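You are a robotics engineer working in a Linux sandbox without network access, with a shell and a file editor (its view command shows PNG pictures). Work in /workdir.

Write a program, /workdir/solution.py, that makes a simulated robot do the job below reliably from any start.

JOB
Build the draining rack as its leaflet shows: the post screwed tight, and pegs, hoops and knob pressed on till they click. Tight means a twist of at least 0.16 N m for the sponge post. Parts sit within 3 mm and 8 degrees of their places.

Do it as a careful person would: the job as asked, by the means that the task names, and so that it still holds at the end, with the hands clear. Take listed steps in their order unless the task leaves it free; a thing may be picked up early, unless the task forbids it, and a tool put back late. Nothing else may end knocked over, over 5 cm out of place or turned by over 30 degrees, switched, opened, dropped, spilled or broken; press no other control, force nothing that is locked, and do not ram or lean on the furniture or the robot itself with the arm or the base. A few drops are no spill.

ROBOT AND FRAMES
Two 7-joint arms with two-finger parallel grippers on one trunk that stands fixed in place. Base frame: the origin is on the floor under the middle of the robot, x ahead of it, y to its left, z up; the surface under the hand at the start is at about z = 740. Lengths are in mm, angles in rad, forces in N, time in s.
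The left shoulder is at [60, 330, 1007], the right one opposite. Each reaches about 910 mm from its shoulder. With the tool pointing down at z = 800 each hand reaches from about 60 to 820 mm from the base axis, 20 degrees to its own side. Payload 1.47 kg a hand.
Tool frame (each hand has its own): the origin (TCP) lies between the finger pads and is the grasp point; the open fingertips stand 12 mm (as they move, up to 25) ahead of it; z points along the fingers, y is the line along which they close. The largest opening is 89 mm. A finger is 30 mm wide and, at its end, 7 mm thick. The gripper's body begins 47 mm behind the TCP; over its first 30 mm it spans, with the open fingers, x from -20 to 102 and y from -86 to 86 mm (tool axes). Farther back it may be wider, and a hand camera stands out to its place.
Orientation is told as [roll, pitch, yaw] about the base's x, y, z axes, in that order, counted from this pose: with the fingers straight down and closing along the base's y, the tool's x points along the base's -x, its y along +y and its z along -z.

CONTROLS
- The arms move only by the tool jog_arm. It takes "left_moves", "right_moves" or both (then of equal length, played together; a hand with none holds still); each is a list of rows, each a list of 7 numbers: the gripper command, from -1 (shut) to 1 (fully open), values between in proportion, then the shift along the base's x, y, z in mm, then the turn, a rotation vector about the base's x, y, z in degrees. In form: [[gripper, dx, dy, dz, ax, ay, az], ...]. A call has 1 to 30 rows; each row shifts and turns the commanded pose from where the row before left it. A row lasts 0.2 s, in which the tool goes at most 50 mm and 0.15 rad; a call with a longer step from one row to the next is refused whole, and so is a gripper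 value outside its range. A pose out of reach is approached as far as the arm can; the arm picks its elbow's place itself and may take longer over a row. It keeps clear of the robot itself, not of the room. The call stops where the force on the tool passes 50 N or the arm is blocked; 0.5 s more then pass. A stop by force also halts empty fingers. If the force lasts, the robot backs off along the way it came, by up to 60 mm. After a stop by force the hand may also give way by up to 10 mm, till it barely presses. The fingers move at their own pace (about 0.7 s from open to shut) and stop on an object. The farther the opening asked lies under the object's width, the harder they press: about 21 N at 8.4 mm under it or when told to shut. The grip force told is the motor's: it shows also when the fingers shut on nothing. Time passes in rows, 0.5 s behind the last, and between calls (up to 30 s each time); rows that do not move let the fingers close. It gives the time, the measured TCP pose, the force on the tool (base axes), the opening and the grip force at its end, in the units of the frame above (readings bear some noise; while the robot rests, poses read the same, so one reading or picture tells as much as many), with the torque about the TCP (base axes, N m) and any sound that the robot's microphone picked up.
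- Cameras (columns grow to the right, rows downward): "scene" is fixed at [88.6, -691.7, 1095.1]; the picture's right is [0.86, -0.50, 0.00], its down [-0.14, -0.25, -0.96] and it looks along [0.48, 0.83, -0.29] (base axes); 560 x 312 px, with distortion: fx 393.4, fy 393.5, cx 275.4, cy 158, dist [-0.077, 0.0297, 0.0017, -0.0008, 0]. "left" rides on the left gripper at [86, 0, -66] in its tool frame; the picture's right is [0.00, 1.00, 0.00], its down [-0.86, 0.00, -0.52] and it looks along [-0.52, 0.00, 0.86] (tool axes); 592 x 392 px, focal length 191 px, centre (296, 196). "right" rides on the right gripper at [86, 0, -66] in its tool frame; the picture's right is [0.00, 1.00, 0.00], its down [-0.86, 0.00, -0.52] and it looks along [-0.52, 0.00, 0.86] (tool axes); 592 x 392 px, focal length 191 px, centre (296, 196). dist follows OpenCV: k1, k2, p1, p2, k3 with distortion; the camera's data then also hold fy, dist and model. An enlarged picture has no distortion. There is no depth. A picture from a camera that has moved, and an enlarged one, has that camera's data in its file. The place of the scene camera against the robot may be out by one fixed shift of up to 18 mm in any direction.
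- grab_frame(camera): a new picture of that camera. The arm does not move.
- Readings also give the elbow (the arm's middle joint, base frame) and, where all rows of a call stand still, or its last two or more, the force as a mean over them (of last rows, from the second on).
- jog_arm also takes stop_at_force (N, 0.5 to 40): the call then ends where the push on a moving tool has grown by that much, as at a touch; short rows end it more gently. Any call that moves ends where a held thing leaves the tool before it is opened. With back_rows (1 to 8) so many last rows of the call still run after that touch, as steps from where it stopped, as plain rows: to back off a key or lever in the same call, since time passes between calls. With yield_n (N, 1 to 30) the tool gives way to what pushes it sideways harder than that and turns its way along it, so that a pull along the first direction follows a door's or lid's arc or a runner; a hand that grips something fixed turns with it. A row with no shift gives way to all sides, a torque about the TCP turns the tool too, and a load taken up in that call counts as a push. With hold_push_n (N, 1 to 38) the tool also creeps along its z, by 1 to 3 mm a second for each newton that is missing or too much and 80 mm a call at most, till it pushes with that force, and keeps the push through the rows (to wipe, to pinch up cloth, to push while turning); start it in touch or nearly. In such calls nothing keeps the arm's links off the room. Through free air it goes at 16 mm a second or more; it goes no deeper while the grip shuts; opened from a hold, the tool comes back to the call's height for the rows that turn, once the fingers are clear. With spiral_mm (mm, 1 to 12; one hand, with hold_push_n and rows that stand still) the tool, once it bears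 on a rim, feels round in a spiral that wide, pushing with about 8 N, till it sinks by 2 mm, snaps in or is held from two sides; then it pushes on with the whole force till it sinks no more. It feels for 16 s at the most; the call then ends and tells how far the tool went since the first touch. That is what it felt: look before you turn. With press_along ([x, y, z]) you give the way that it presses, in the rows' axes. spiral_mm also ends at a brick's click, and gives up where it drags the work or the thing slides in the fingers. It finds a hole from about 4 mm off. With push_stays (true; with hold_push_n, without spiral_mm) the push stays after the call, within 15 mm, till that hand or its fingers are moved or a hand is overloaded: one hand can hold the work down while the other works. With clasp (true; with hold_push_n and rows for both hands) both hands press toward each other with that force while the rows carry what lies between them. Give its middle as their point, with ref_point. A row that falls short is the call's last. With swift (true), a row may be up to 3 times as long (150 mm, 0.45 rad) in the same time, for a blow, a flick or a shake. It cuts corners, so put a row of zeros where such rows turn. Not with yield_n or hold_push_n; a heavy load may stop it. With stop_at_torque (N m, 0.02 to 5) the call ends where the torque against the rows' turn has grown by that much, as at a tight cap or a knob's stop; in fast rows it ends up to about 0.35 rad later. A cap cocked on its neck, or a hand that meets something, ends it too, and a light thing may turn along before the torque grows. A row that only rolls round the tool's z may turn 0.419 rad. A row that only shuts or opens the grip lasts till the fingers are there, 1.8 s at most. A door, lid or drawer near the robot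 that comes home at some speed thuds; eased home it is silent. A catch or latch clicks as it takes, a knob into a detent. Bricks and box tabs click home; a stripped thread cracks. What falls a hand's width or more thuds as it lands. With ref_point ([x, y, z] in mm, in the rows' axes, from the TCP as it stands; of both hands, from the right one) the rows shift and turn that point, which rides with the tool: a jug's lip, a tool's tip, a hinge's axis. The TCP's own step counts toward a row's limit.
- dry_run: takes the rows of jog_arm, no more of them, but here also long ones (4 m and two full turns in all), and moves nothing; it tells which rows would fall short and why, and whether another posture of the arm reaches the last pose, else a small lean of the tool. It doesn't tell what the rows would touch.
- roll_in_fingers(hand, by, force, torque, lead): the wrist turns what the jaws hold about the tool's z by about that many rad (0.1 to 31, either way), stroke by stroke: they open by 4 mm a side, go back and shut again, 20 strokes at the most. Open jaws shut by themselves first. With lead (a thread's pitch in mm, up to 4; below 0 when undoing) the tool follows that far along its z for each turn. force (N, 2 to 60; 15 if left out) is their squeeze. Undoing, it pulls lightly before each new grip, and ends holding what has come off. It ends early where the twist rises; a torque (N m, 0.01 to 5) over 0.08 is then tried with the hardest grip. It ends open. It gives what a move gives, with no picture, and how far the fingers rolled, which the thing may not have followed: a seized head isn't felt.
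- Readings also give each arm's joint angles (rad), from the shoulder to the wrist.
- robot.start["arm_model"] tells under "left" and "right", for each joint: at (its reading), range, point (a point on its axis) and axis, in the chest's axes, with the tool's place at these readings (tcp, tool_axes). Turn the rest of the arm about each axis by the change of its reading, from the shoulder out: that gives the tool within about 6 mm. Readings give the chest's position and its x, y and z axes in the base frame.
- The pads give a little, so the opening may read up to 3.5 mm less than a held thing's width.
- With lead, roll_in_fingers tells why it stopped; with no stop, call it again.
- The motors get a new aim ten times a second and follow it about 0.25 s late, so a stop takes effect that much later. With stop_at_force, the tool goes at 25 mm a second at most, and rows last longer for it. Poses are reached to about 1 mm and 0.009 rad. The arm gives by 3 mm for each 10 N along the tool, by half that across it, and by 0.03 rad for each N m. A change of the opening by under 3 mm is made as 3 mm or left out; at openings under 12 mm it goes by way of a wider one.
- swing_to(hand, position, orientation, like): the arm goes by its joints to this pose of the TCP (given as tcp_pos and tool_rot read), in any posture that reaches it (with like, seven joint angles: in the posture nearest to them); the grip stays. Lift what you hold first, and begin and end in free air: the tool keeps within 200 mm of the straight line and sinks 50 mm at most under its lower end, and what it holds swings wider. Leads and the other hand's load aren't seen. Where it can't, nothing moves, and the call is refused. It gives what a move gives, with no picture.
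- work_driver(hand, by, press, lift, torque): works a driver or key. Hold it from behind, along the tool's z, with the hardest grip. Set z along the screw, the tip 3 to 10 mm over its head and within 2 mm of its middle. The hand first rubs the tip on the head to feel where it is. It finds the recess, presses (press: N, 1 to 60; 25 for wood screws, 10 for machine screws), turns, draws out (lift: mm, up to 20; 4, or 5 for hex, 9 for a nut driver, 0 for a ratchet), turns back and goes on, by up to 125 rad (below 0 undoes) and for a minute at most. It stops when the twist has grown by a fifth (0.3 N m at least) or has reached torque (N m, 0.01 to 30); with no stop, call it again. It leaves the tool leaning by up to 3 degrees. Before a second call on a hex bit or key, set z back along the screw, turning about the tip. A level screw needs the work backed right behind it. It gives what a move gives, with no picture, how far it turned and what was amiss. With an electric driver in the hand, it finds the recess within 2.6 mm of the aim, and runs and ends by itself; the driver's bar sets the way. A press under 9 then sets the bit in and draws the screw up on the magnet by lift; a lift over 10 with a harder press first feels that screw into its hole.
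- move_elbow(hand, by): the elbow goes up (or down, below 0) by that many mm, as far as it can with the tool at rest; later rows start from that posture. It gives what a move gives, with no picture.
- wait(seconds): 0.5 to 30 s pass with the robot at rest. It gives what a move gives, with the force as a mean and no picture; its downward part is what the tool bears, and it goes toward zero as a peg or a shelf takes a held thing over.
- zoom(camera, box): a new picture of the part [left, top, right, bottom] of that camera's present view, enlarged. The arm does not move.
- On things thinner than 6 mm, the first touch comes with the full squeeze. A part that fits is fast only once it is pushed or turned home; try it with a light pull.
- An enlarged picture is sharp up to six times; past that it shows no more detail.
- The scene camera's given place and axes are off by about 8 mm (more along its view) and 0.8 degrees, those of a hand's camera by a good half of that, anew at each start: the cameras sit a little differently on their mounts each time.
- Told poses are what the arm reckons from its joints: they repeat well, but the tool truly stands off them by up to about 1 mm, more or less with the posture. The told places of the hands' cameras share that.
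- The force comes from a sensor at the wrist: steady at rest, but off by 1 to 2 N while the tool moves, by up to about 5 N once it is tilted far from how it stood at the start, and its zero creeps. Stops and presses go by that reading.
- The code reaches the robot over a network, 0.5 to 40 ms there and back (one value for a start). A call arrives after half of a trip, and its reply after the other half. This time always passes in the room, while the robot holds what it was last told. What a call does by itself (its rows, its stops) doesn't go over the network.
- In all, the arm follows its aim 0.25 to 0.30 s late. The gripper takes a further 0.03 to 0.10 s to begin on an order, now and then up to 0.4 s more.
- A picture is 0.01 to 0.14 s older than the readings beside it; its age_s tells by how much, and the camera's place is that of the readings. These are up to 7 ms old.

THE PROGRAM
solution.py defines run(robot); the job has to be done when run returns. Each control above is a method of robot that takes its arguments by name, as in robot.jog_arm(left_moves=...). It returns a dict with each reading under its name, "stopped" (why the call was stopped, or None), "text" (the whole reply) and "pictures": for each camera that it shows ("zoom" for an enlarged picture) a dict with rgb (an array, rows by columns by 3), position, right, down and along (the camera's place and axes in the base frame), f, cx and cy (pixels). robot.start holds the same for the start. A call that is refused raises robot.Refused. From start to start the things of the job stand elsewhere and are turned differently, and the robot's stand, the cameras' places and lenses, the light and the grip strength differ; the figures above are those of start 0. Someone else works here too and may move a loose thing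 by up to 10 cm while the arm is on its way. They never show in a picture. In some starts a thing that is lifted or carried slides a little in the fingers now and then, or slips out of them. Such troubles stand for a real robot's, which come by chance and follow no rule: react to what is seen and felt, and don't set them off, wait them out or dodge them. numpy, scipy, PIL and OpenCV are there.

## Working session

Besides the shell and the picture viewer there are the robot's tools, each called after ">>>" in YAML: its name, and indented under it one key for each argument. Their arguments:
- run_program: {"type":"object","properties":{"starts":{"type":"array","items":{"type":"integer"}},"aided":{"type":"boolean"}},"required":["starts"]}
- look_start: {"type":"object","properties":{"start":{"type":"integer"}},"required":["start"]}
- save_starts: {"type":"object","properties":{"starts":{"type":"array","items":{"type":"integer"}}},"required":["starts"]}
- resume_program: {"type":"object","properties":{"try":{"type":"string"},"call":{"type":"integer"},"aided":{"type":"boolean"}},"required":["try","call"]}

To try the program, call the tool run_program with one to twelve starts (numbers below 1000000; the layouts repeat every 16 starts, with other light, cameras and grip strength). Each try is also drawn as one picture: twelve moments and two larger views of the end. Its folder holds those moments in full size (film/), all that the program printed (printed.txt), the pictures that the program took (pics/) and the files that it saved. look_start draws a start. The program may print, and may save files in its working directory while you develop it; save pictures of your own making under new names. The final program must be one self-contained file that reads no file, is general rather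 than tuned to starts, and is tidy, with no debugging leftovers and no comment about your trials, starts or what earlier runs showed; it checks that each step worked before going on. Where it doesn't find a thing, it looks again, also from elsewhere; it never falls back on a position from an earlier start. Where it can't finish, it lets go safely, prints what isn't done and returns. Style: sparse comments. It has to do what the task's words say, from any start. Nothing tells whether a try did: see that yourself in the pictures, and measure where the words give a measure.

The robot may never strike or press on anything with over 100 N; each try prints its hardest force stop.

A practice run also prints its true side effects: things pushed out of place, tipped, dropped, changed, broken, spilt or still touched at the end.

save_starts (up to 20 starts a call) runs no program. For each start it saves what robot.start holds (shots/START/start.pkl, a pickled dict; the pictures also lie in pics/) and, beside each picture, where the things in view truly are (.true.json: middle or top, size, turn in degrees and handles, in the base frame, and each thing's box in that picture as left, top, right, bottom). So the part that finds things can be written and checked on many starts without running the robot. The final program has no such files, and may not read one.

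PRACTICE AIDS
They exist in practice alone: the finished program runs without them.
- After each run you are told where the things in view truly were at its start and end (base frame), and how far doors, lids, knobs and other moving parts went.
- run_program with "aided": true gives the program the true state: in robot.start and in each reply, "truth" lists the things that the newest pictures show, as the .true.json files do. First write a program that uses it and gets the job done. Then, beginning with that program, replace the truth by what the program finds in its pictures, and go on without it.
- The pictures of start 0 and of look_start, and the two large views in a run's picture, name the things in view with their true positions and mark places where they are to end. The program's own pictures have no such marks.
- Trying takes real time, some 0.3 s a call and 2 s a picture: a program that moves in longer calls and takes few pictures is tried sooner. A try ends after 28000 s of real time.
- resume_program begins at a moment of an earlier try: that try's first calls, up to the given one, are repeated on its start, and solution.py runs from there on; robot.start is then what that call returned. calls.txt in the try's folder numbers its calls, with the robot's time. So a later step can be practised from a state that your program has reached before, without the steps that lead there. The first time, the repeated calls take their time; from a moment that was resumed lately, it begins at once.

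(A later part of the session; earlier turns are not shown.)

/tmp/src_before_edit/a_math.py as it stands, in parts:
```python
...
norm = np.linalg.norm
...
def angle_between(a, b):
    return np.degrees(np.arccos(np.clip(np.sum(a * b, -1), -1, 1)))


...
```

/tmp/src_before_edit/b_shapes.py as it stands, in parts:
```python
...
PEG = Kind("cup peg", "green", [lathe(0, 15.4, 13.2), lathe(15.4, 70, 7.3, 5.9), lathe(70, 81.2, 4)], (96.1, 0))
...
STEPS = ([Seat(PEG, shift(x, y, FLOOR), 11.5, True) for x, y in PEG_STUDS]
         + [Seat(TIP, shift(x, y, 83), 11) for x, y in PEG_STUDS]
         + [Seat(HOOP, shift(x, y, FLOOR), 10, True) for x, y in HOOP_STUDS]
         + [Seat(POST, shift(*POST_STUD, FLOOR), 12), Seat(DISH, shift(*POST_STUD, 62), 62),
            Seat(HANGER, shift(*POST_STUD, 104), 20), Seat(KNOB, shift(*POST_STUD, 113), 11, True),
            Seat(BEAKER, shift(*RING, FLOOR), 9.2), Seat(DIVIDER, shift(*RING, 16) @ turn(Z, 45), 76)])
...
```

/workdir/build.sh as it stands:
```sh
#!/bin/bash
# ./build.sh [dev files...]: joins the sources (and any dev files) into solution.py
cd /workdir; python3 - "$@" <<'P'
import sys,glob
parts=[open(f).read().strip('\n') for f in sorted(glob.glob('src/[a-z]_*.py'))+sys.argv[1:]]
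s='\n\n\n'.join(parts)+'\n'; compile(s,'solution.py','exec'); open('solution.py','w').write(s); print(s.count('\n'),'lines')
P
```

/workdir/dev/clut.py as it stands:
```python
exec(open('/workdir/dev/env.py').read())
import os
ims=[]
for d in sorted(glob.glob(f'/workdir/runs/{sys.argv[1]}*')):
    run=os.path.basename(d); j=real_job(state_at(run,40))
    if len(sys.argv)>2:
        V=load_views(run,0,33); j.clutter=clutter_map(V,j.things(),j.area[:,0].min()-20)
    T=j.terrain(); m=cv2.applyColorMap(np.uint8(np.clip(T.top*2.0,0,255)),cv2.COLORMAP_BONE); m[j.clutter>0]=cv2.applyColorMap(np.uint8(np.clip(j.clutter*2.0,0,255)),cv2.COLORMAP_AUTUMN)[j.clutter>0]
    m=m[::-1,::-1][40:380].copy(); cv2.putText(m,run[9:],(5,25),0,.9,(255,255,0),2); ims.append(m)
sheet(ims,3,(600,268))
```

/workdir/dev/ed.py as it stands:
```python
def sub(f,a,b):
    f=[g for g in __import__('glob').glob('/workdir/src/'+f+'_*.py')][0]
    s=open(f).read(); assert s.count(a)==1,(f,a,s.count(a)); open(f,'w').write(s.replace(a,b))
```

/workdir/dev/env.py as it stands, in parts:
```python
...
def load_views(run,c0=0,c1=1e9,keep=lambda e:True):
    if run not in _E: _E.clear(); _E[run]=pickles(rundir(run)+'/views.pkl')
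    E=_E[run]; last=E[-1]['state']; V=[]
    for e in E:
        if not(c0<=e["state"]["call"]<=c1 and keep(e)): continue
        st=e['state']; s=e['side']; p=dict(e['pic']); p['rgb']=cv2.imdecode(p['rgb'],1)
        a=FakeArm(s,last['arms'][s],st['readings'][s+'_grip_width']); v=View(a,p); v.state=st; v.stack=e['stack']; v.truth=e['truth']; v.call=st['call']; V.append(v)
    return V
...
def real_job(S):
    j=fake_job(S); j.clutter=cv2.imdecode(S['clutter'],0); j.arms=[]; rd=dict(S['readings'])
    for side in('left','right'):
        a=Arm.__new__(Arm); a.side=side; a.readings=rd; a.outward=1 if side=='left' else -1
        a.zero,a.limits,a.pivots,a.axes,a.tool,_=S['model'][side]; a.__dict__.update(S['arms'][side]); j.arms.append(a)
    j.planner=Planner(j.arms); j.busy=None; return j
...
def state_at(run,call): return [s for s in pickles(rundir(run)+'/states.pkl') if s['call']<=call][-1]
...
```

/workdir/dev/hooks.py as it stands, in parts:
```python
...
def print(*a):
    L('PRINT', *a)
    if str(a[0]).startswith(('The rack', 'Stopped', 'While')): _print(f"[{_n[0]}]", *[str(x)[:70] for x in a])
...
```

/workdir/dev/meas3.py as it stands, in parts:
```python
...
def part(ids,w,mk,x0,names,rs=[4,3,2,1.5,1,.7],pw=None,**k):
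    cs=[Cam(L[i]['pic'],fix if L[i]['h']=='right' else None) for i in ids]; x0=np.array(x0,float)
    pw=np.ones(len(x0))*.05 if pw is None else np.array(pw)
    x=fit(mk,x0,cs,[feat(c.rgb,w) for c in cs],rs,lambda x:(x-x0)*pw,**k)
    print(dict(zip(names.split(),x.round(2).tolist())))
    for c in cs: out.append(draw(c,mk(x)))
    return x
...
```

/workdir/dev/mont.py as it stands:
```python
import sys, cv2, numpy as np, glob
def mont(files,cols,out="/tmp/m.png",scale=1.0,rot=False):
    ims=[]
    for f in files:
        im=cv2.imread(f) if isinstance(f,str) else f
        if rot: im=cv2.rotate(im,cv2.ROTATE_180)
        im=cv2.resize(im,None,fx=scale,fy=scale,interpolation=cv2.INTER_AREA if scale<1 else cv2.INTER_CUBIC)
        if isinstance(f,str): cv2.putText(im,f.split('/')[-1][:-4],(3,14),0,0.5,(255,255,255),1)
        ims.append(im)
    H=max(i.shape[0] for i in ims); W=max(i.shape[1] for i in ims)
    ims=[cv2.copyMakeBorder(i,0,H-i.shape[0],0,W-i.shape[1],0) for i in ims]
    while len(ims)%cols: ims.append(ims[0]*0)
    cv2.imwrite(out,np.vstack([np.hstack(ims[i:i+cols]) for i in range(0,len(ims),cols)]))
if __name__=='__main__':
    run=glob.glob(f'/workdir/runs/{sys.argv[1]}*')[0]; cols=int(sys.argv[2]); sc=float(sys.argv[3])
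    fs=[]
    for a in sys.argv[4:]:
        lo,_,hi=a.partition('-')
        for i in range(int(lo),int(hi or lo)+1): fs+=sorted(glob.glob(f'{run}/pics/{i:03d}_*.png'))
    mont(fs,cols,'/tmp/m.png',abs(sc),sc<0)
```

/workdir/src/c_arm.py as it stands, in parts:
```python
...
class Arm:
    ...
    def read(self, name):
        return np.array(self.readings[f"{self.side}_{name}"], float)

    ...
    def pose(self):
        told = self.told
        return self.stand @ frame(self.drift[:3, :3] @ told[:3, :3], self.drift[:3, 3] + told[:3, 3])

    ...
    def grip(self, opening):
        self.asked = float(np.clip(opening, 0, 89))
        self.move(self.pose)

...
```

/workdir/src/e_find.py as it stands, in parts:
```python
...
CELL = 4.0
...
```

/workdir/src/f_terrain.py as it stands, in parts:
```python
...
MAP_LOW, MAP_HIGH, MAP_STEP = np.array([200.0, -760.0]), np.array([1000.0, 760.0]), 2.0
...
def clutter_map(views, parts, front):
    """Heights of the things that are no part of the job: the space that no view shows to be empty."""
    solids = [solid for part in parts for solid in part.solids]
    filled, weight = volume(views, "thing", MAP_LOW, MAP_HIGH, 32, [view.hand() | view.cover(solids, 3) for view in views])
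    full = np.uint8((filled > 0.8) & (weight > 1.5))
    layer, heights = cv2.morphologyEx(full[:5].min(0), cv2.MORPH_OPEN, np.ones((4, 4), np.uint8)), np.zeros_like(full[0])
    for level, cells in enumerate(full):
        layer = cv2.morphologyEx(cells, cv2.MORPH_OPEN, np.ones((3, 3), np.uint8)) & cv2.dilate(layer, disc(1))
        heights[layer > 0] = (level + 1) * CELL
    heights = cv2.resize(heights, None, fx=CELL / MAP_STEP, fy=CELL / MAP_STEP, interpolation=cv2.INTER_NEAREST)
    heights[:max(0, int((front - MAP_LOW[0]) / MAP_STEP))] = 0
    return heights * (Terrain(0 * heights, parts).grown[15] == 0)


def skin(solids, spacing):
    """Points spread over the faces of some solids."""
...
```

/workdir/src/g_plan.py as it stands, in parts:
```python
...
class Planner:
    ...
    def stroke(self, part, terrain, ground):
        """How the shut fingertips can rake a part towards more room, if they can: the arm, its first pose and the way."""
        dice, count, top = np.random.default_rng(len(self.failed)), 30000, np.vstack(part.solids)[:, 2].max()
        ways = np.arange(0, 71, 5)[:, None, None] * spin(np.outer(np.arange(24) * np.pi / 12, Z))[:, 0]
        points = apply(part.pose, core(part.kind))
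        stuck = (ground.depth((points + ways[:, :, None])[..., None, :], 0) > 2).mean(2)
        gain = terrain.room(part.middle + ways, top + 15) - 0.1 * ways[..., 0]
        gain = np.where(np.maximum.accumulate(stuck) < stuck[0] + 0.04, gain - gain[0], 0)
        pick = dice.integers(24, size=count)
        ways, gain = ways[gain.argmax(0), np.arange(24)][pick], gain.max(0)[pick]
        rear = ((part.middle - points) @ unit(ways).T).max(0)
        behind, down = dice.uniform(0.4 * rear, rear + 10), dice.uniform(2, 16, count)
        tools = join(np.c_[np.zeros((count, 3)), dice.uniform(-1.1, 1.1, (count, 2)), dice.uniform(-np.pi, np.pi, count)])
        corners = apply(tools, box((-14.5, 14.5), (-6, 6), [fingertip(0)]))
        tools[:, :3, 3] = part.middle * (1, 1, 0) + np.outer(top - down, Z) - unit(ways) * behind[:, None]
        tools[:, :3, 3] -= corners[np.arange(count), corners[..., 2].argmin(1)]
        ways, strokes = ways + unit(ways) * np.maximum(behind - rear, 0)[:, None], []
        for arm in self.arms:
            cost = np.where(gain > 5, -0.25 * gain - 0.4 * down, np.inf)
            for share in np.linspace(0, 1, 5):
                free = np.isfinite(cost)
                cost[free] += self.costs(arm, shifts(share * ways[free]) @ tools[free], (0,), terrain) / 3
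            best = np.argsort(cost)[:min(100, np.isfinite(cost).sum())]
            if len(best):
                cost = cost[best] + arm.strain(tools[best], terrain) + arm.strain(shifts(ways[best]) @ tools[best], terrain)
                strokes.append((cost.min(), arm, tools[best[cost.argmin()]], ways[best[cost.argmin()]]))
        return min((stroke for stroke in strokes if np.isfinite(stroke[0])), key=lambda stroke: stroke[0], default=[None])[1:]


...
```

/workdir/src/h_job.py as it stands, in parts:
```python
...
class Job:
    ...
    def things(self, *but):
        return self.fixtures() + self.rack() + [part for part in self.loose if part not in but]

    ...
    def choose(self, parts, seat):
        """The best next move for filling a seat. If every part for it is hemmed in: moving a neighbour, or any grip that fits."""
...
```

View /tmp/m1.png

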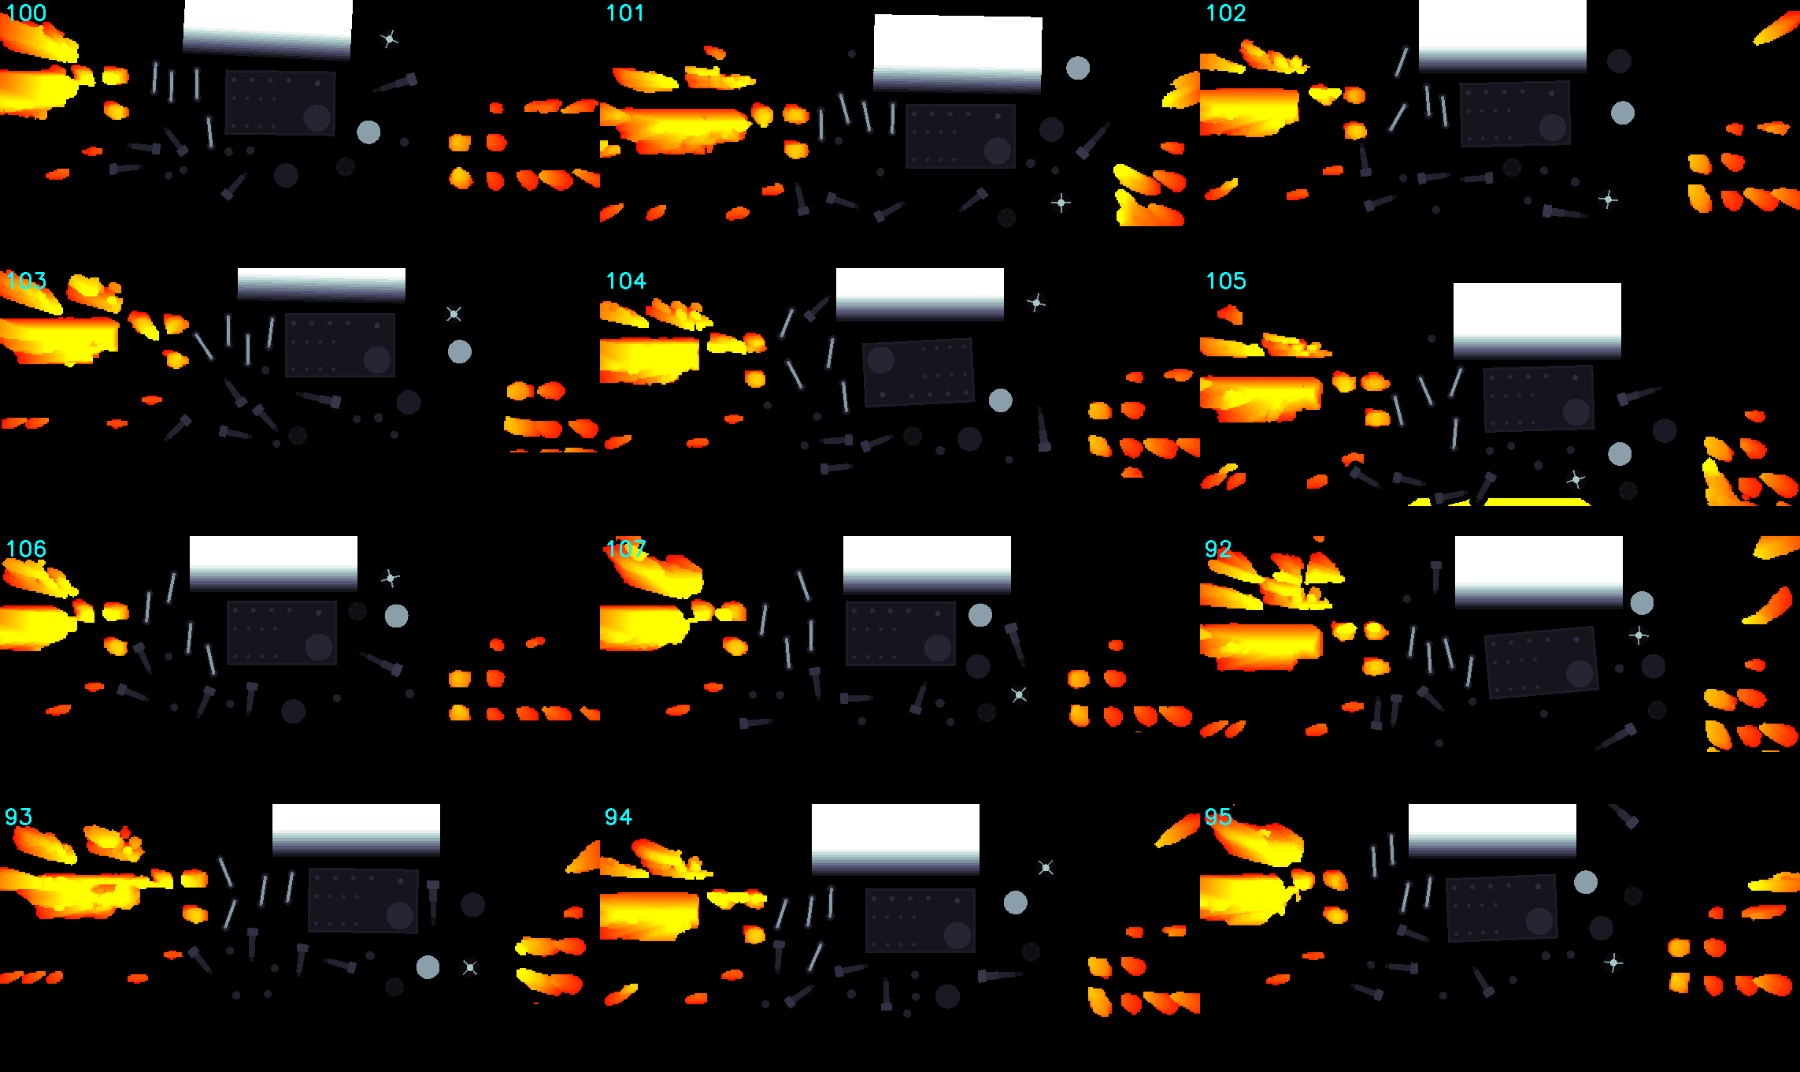

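View /tmp/m.png

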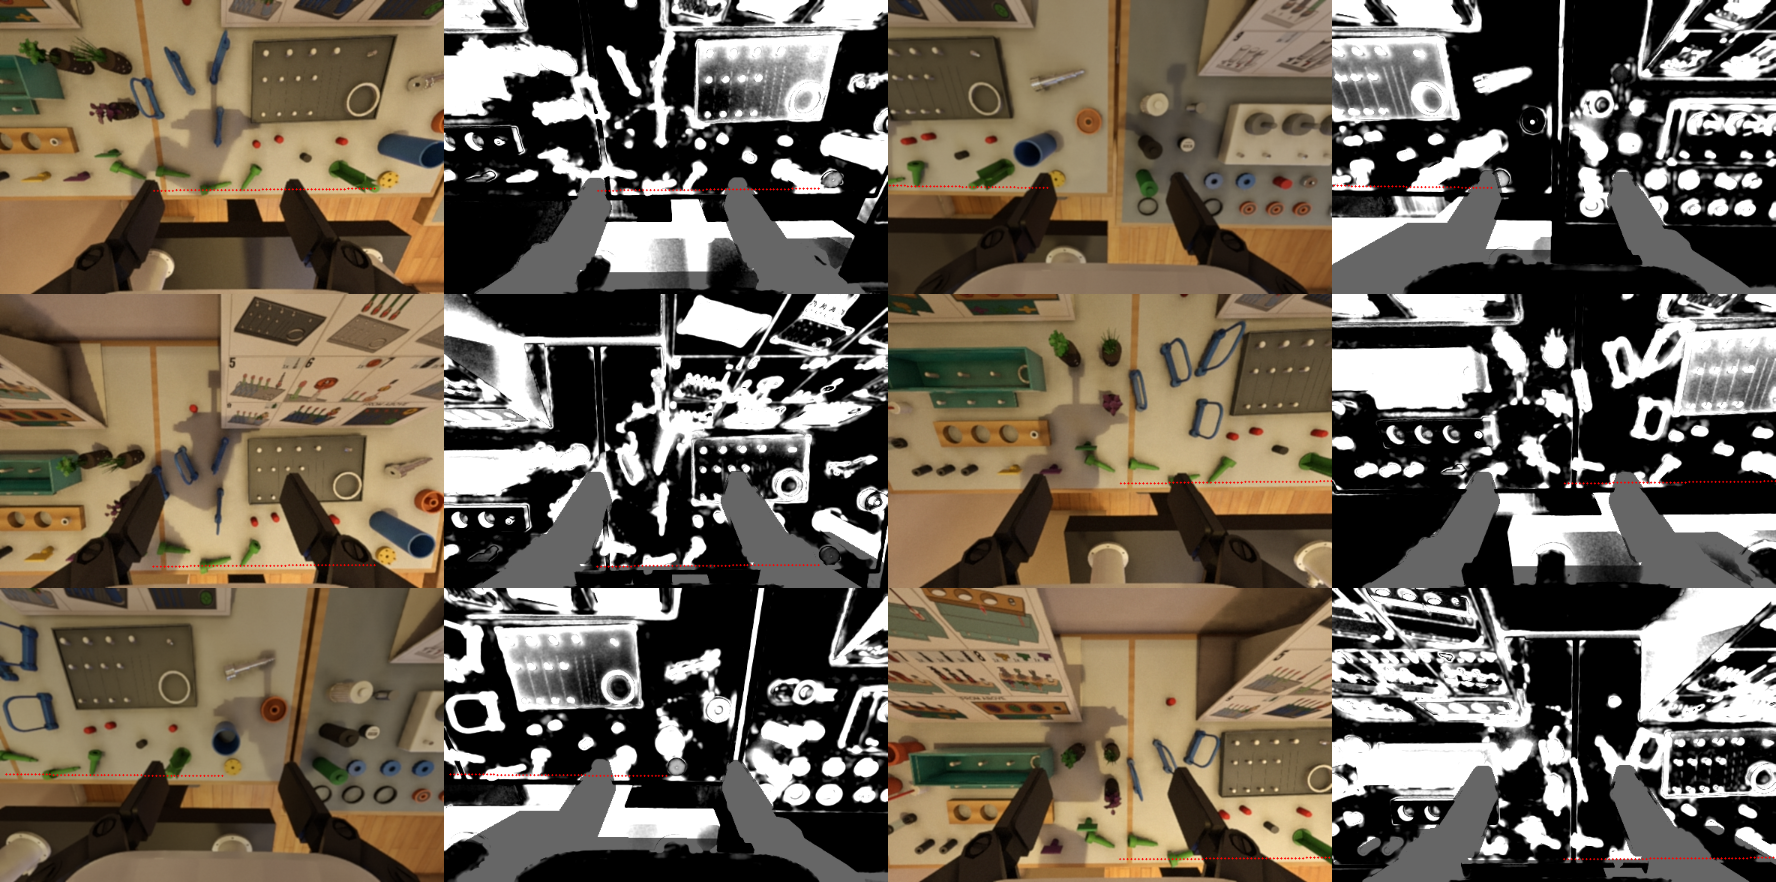

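```bash
cd /workdir; cat > /tmp/e.py <<'E'
exec(open('/workdir/dev/ed.py').read())
sub('f','''    heights[:max(0, int((front - MAP_LOW[0]) / MAP_STEP))] = 0
''','')
sub('f','''    full = np.uint8((filled > 0.8) & (weight > 1.5))
''','''    full = np.uint8((filled > 0.8) & (weight > 1.5))
    full[:, :max(0, int((front - MAP_LOW[0]) / CELL))] = 0      # there the table ends
''')
E
python3 /tmp/e.py; python3 dev/clut.py 041 new; cp /tmp/m.png /tmp/m1.png;  python3 dev/clut.py 039_start8[4-9] new; cat > /tmp/v.py <<'E'
exec(open('/workdir/dev/env.py').read())
for run,c in (('041_start105',249),('041_start105',40),('039_start89',319)):
    j=real_job(state_at(run,c)); V=load_views(run,0,33); j0=real_job(state_at(run,40)); j.clutter=clutter_map(V,j0.things(),j.area[:,0].min()-20)
    m=j.choose([p for p in j.loose if p.kind is PEG],STEPS[state_at(run,c)['step']]); print(m and (m.part.kind.name,m.part.middle,m.cost,m.arm.side,angle_between(m.grip.pose[:3,2],-Z),m.final))
E
python3 /tmp/v.py
```

```text
('cup peg', array([341.05, 124.59, 753.98]), np.float64(3.5888392611093156), 'right', np.float64(65.0), np.True_)
('cup peg', array([366.23,  36.13, 753.98]), np.float64(3.602906555718997), 'right', np.float64(65.0), np.True_)
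('cup peg', array([339.84, 129.42, 753.98]), np.float64(3.5411966082656563), 'left', np.float64(65.0), np.True_)
```

View /tmp/m1.png

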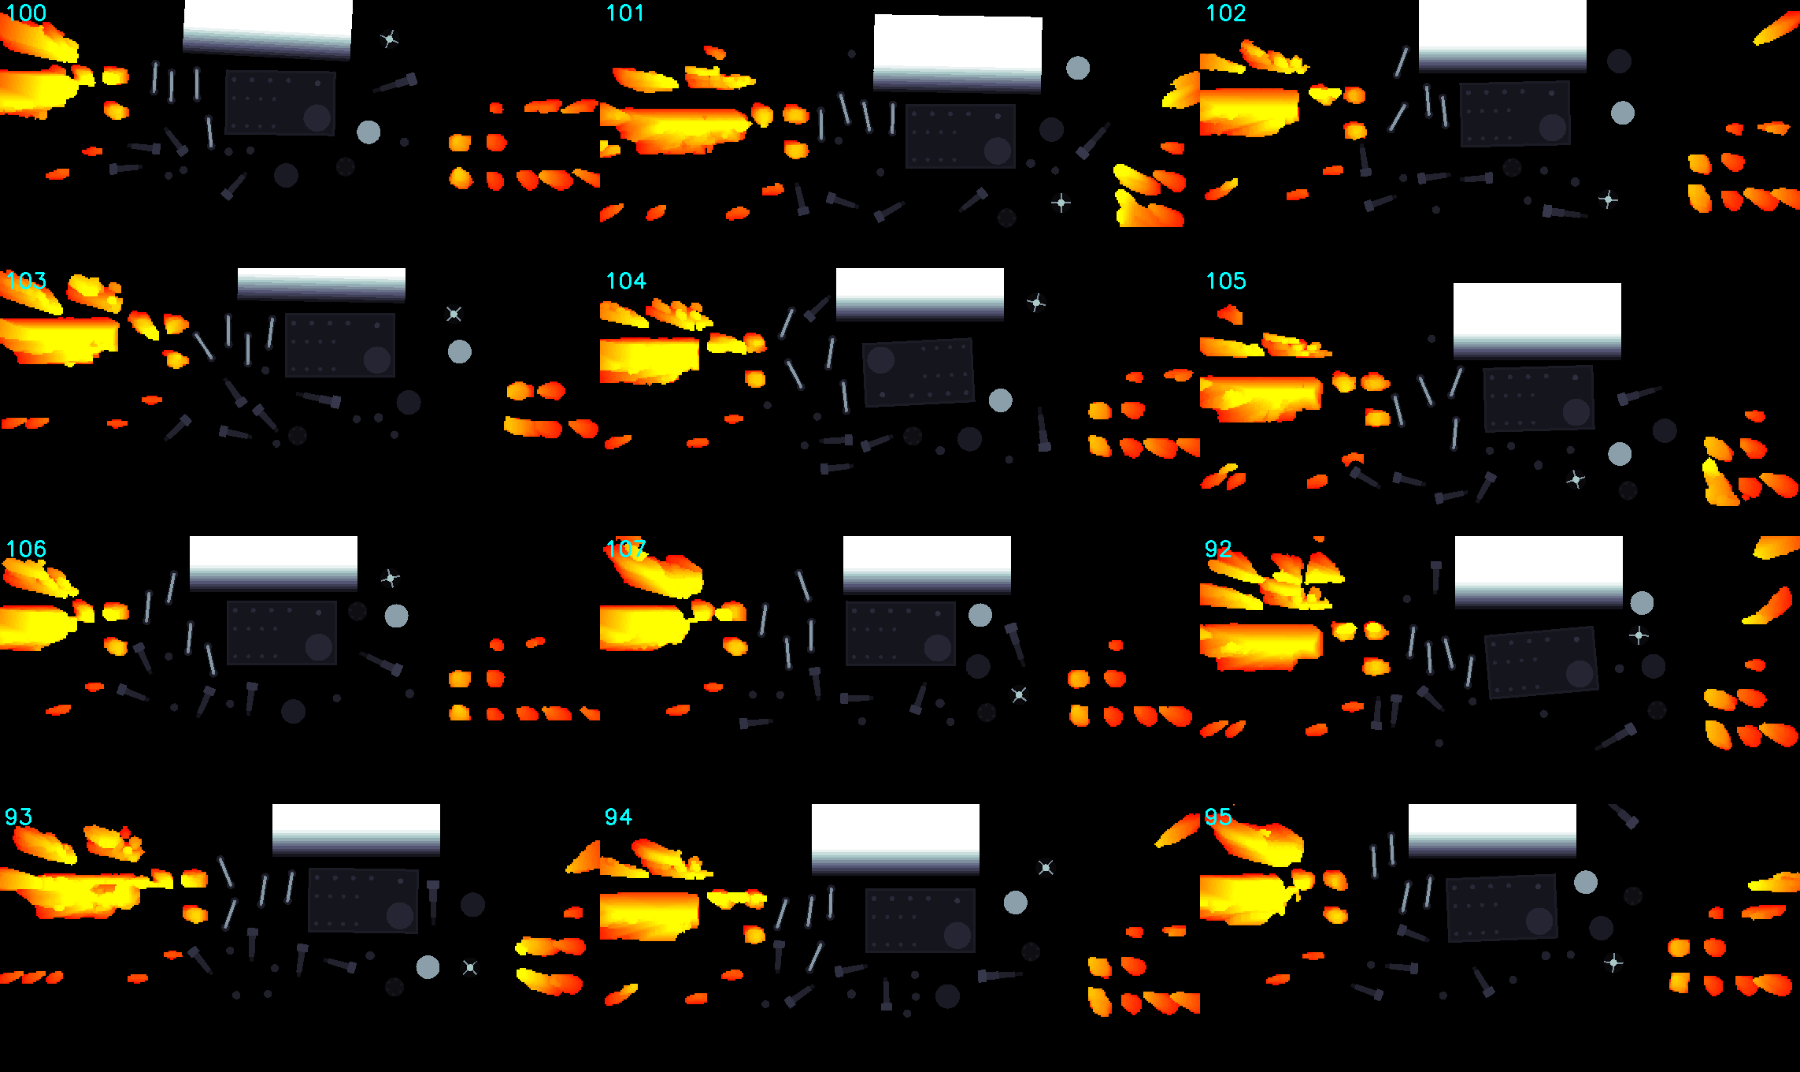

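```bash
cd /workdir; cat > /tmp/e.py <<'E'
exec(open('/workdir/dev/ed.py').read())
sub('g','''        dice, count, top = np.random.default_rng(len(self.failed)), 30000, np.vstack(part.solids)[:, 2].max()
''','''        dice, count, surface = np.random.default_rng(len(self.failed)), 30000, skin(part.solids, 4)
        top = max(surface[norm((surface - part.middle)[:, :2], axis=1) < 15, 2], default=surface[:, 2].max())
''')
E
python3 /tmp/e.py; python3 dev/mkres.py 041_start107 208 3; ./build.sh dev/hooks.py dev/res.py
```

```text
041_start107 call 208 step 3
2155 lines
```

>>> resume_program:
  try: "041_start107"
  call: 208

```text
start 107: the program ran to its end; ended at 314 s after 84 calls; force stops 0; side effects: none; picture: runs/042_start107/film.png
truly, at the start (base frame, mm): draining rack base middle [677.0, 0.0, 752.0], turned -90.0 degrees; peg tip middle [452.0, 96.0, 750.0], turned -174.0 degrees; peg tip middle [519.0, 374.0, 750.0], turned 16.0 degrees; peg tip middle [451.0, -129.0, 750.0], turned 162.0 degrees; peg tip middle [520.0, 304.0, 750.0], turned 93.0 degrees; cutlery beaker middle [722.0, -204.0, 780.0], turned -166.0 degrees; cutlery divider middle [520.0, -303.0, 788.0], turned 50.0 degrees; sponge dish middle [592.0, -198.0, 747.0], turned -75.0 degrees; brush hanger middle [475.0, -221.0, 747.0], turned 22.0 degrees; plate hoop middle [709.0, 347.0, 779.0], turned -98.0 degrees; plate hoop middle [625.0, 286.0, 779.0], turned -85.0 degrees; plate hoop middle [796.0, 246.0, 779.0], turned -70.0 degrees; plate hoop middle [670.0, 226.0, 779.0], turned -91.0 degrees; cup peg middle [547.0, 212.0, 750.0], turned -172.0 degrees; cup peg middle [513.0, -50.0, 750.0], turned -76.0 degrees; cup peg middle [511.0, 109.0,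 750.0], turned -145.0 degrees
truly, at the end (base frame, mm): draining rack base middle [677.0, 0.0, 752.0], turned -90.0 degrees; peg tip middle [452.0, 96.0, 750.0], turned -174.0 degrees; peg tip middle [519.0, 374.0, 750.0], turned 16.0 degrees; peg tip middle [451.0, -129.0, 750.0], turned 162.0 degrees; peg tip middle [520.0, 304.0, 750.0], turned 93.0 degrees; cutlery beaker middle [722.0, -204.0, 780.0], turned -166.0 degrees; cutlery divider middle [520.0, -303.0, 788.0], turned 50.0 degrees; sponge dish middle [592.0, -198.0, 747.0], turned -75.0 degrees; brush hanger middle [475.0, -221.0, 747.0], turned 22.0 degrees; plate hoop middle [709.0, 347.0, 779.0], turned -98.0 degrees; plate hoop middle [625.0, 286.0, 779.0], turned -85.0 degrees; plate hoop middle [796.0, 246.0, 779.0], turned -70.0 degrees; plate hoop middle [670.0, 226.0, 779.0], turned -91.0 degrees; cup peg middle [734.0, 24.0, 793.0], turned -131.0 degrees; cup peg middle [733.0, -22.0, 793.0], turned 4.0 degrees; cup peg middle [733.0, 70.0, 793.0], turned -124.0 degrees
wall 136 sim 314
```

```bash
cd /workdir && python3 dev/sm.py 042 | tail -40; ./build.sh dev/hooks.py; wc -l solution.py src/*.py
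```

```text
042_start107 | 3@208 r45- !_shifted_between_the_fingers r30+.
2132 lines
  2132 solution.py
    95 src/a_math.py
   163 src/b_shapes.py
   235 src/c_arm.py
   163 src/d_vision.py
   323 src/e_find.py
    87 src/f_terrain.py
   238 src/g_plan.py
   715 src/h_job.py
  4151 total
```

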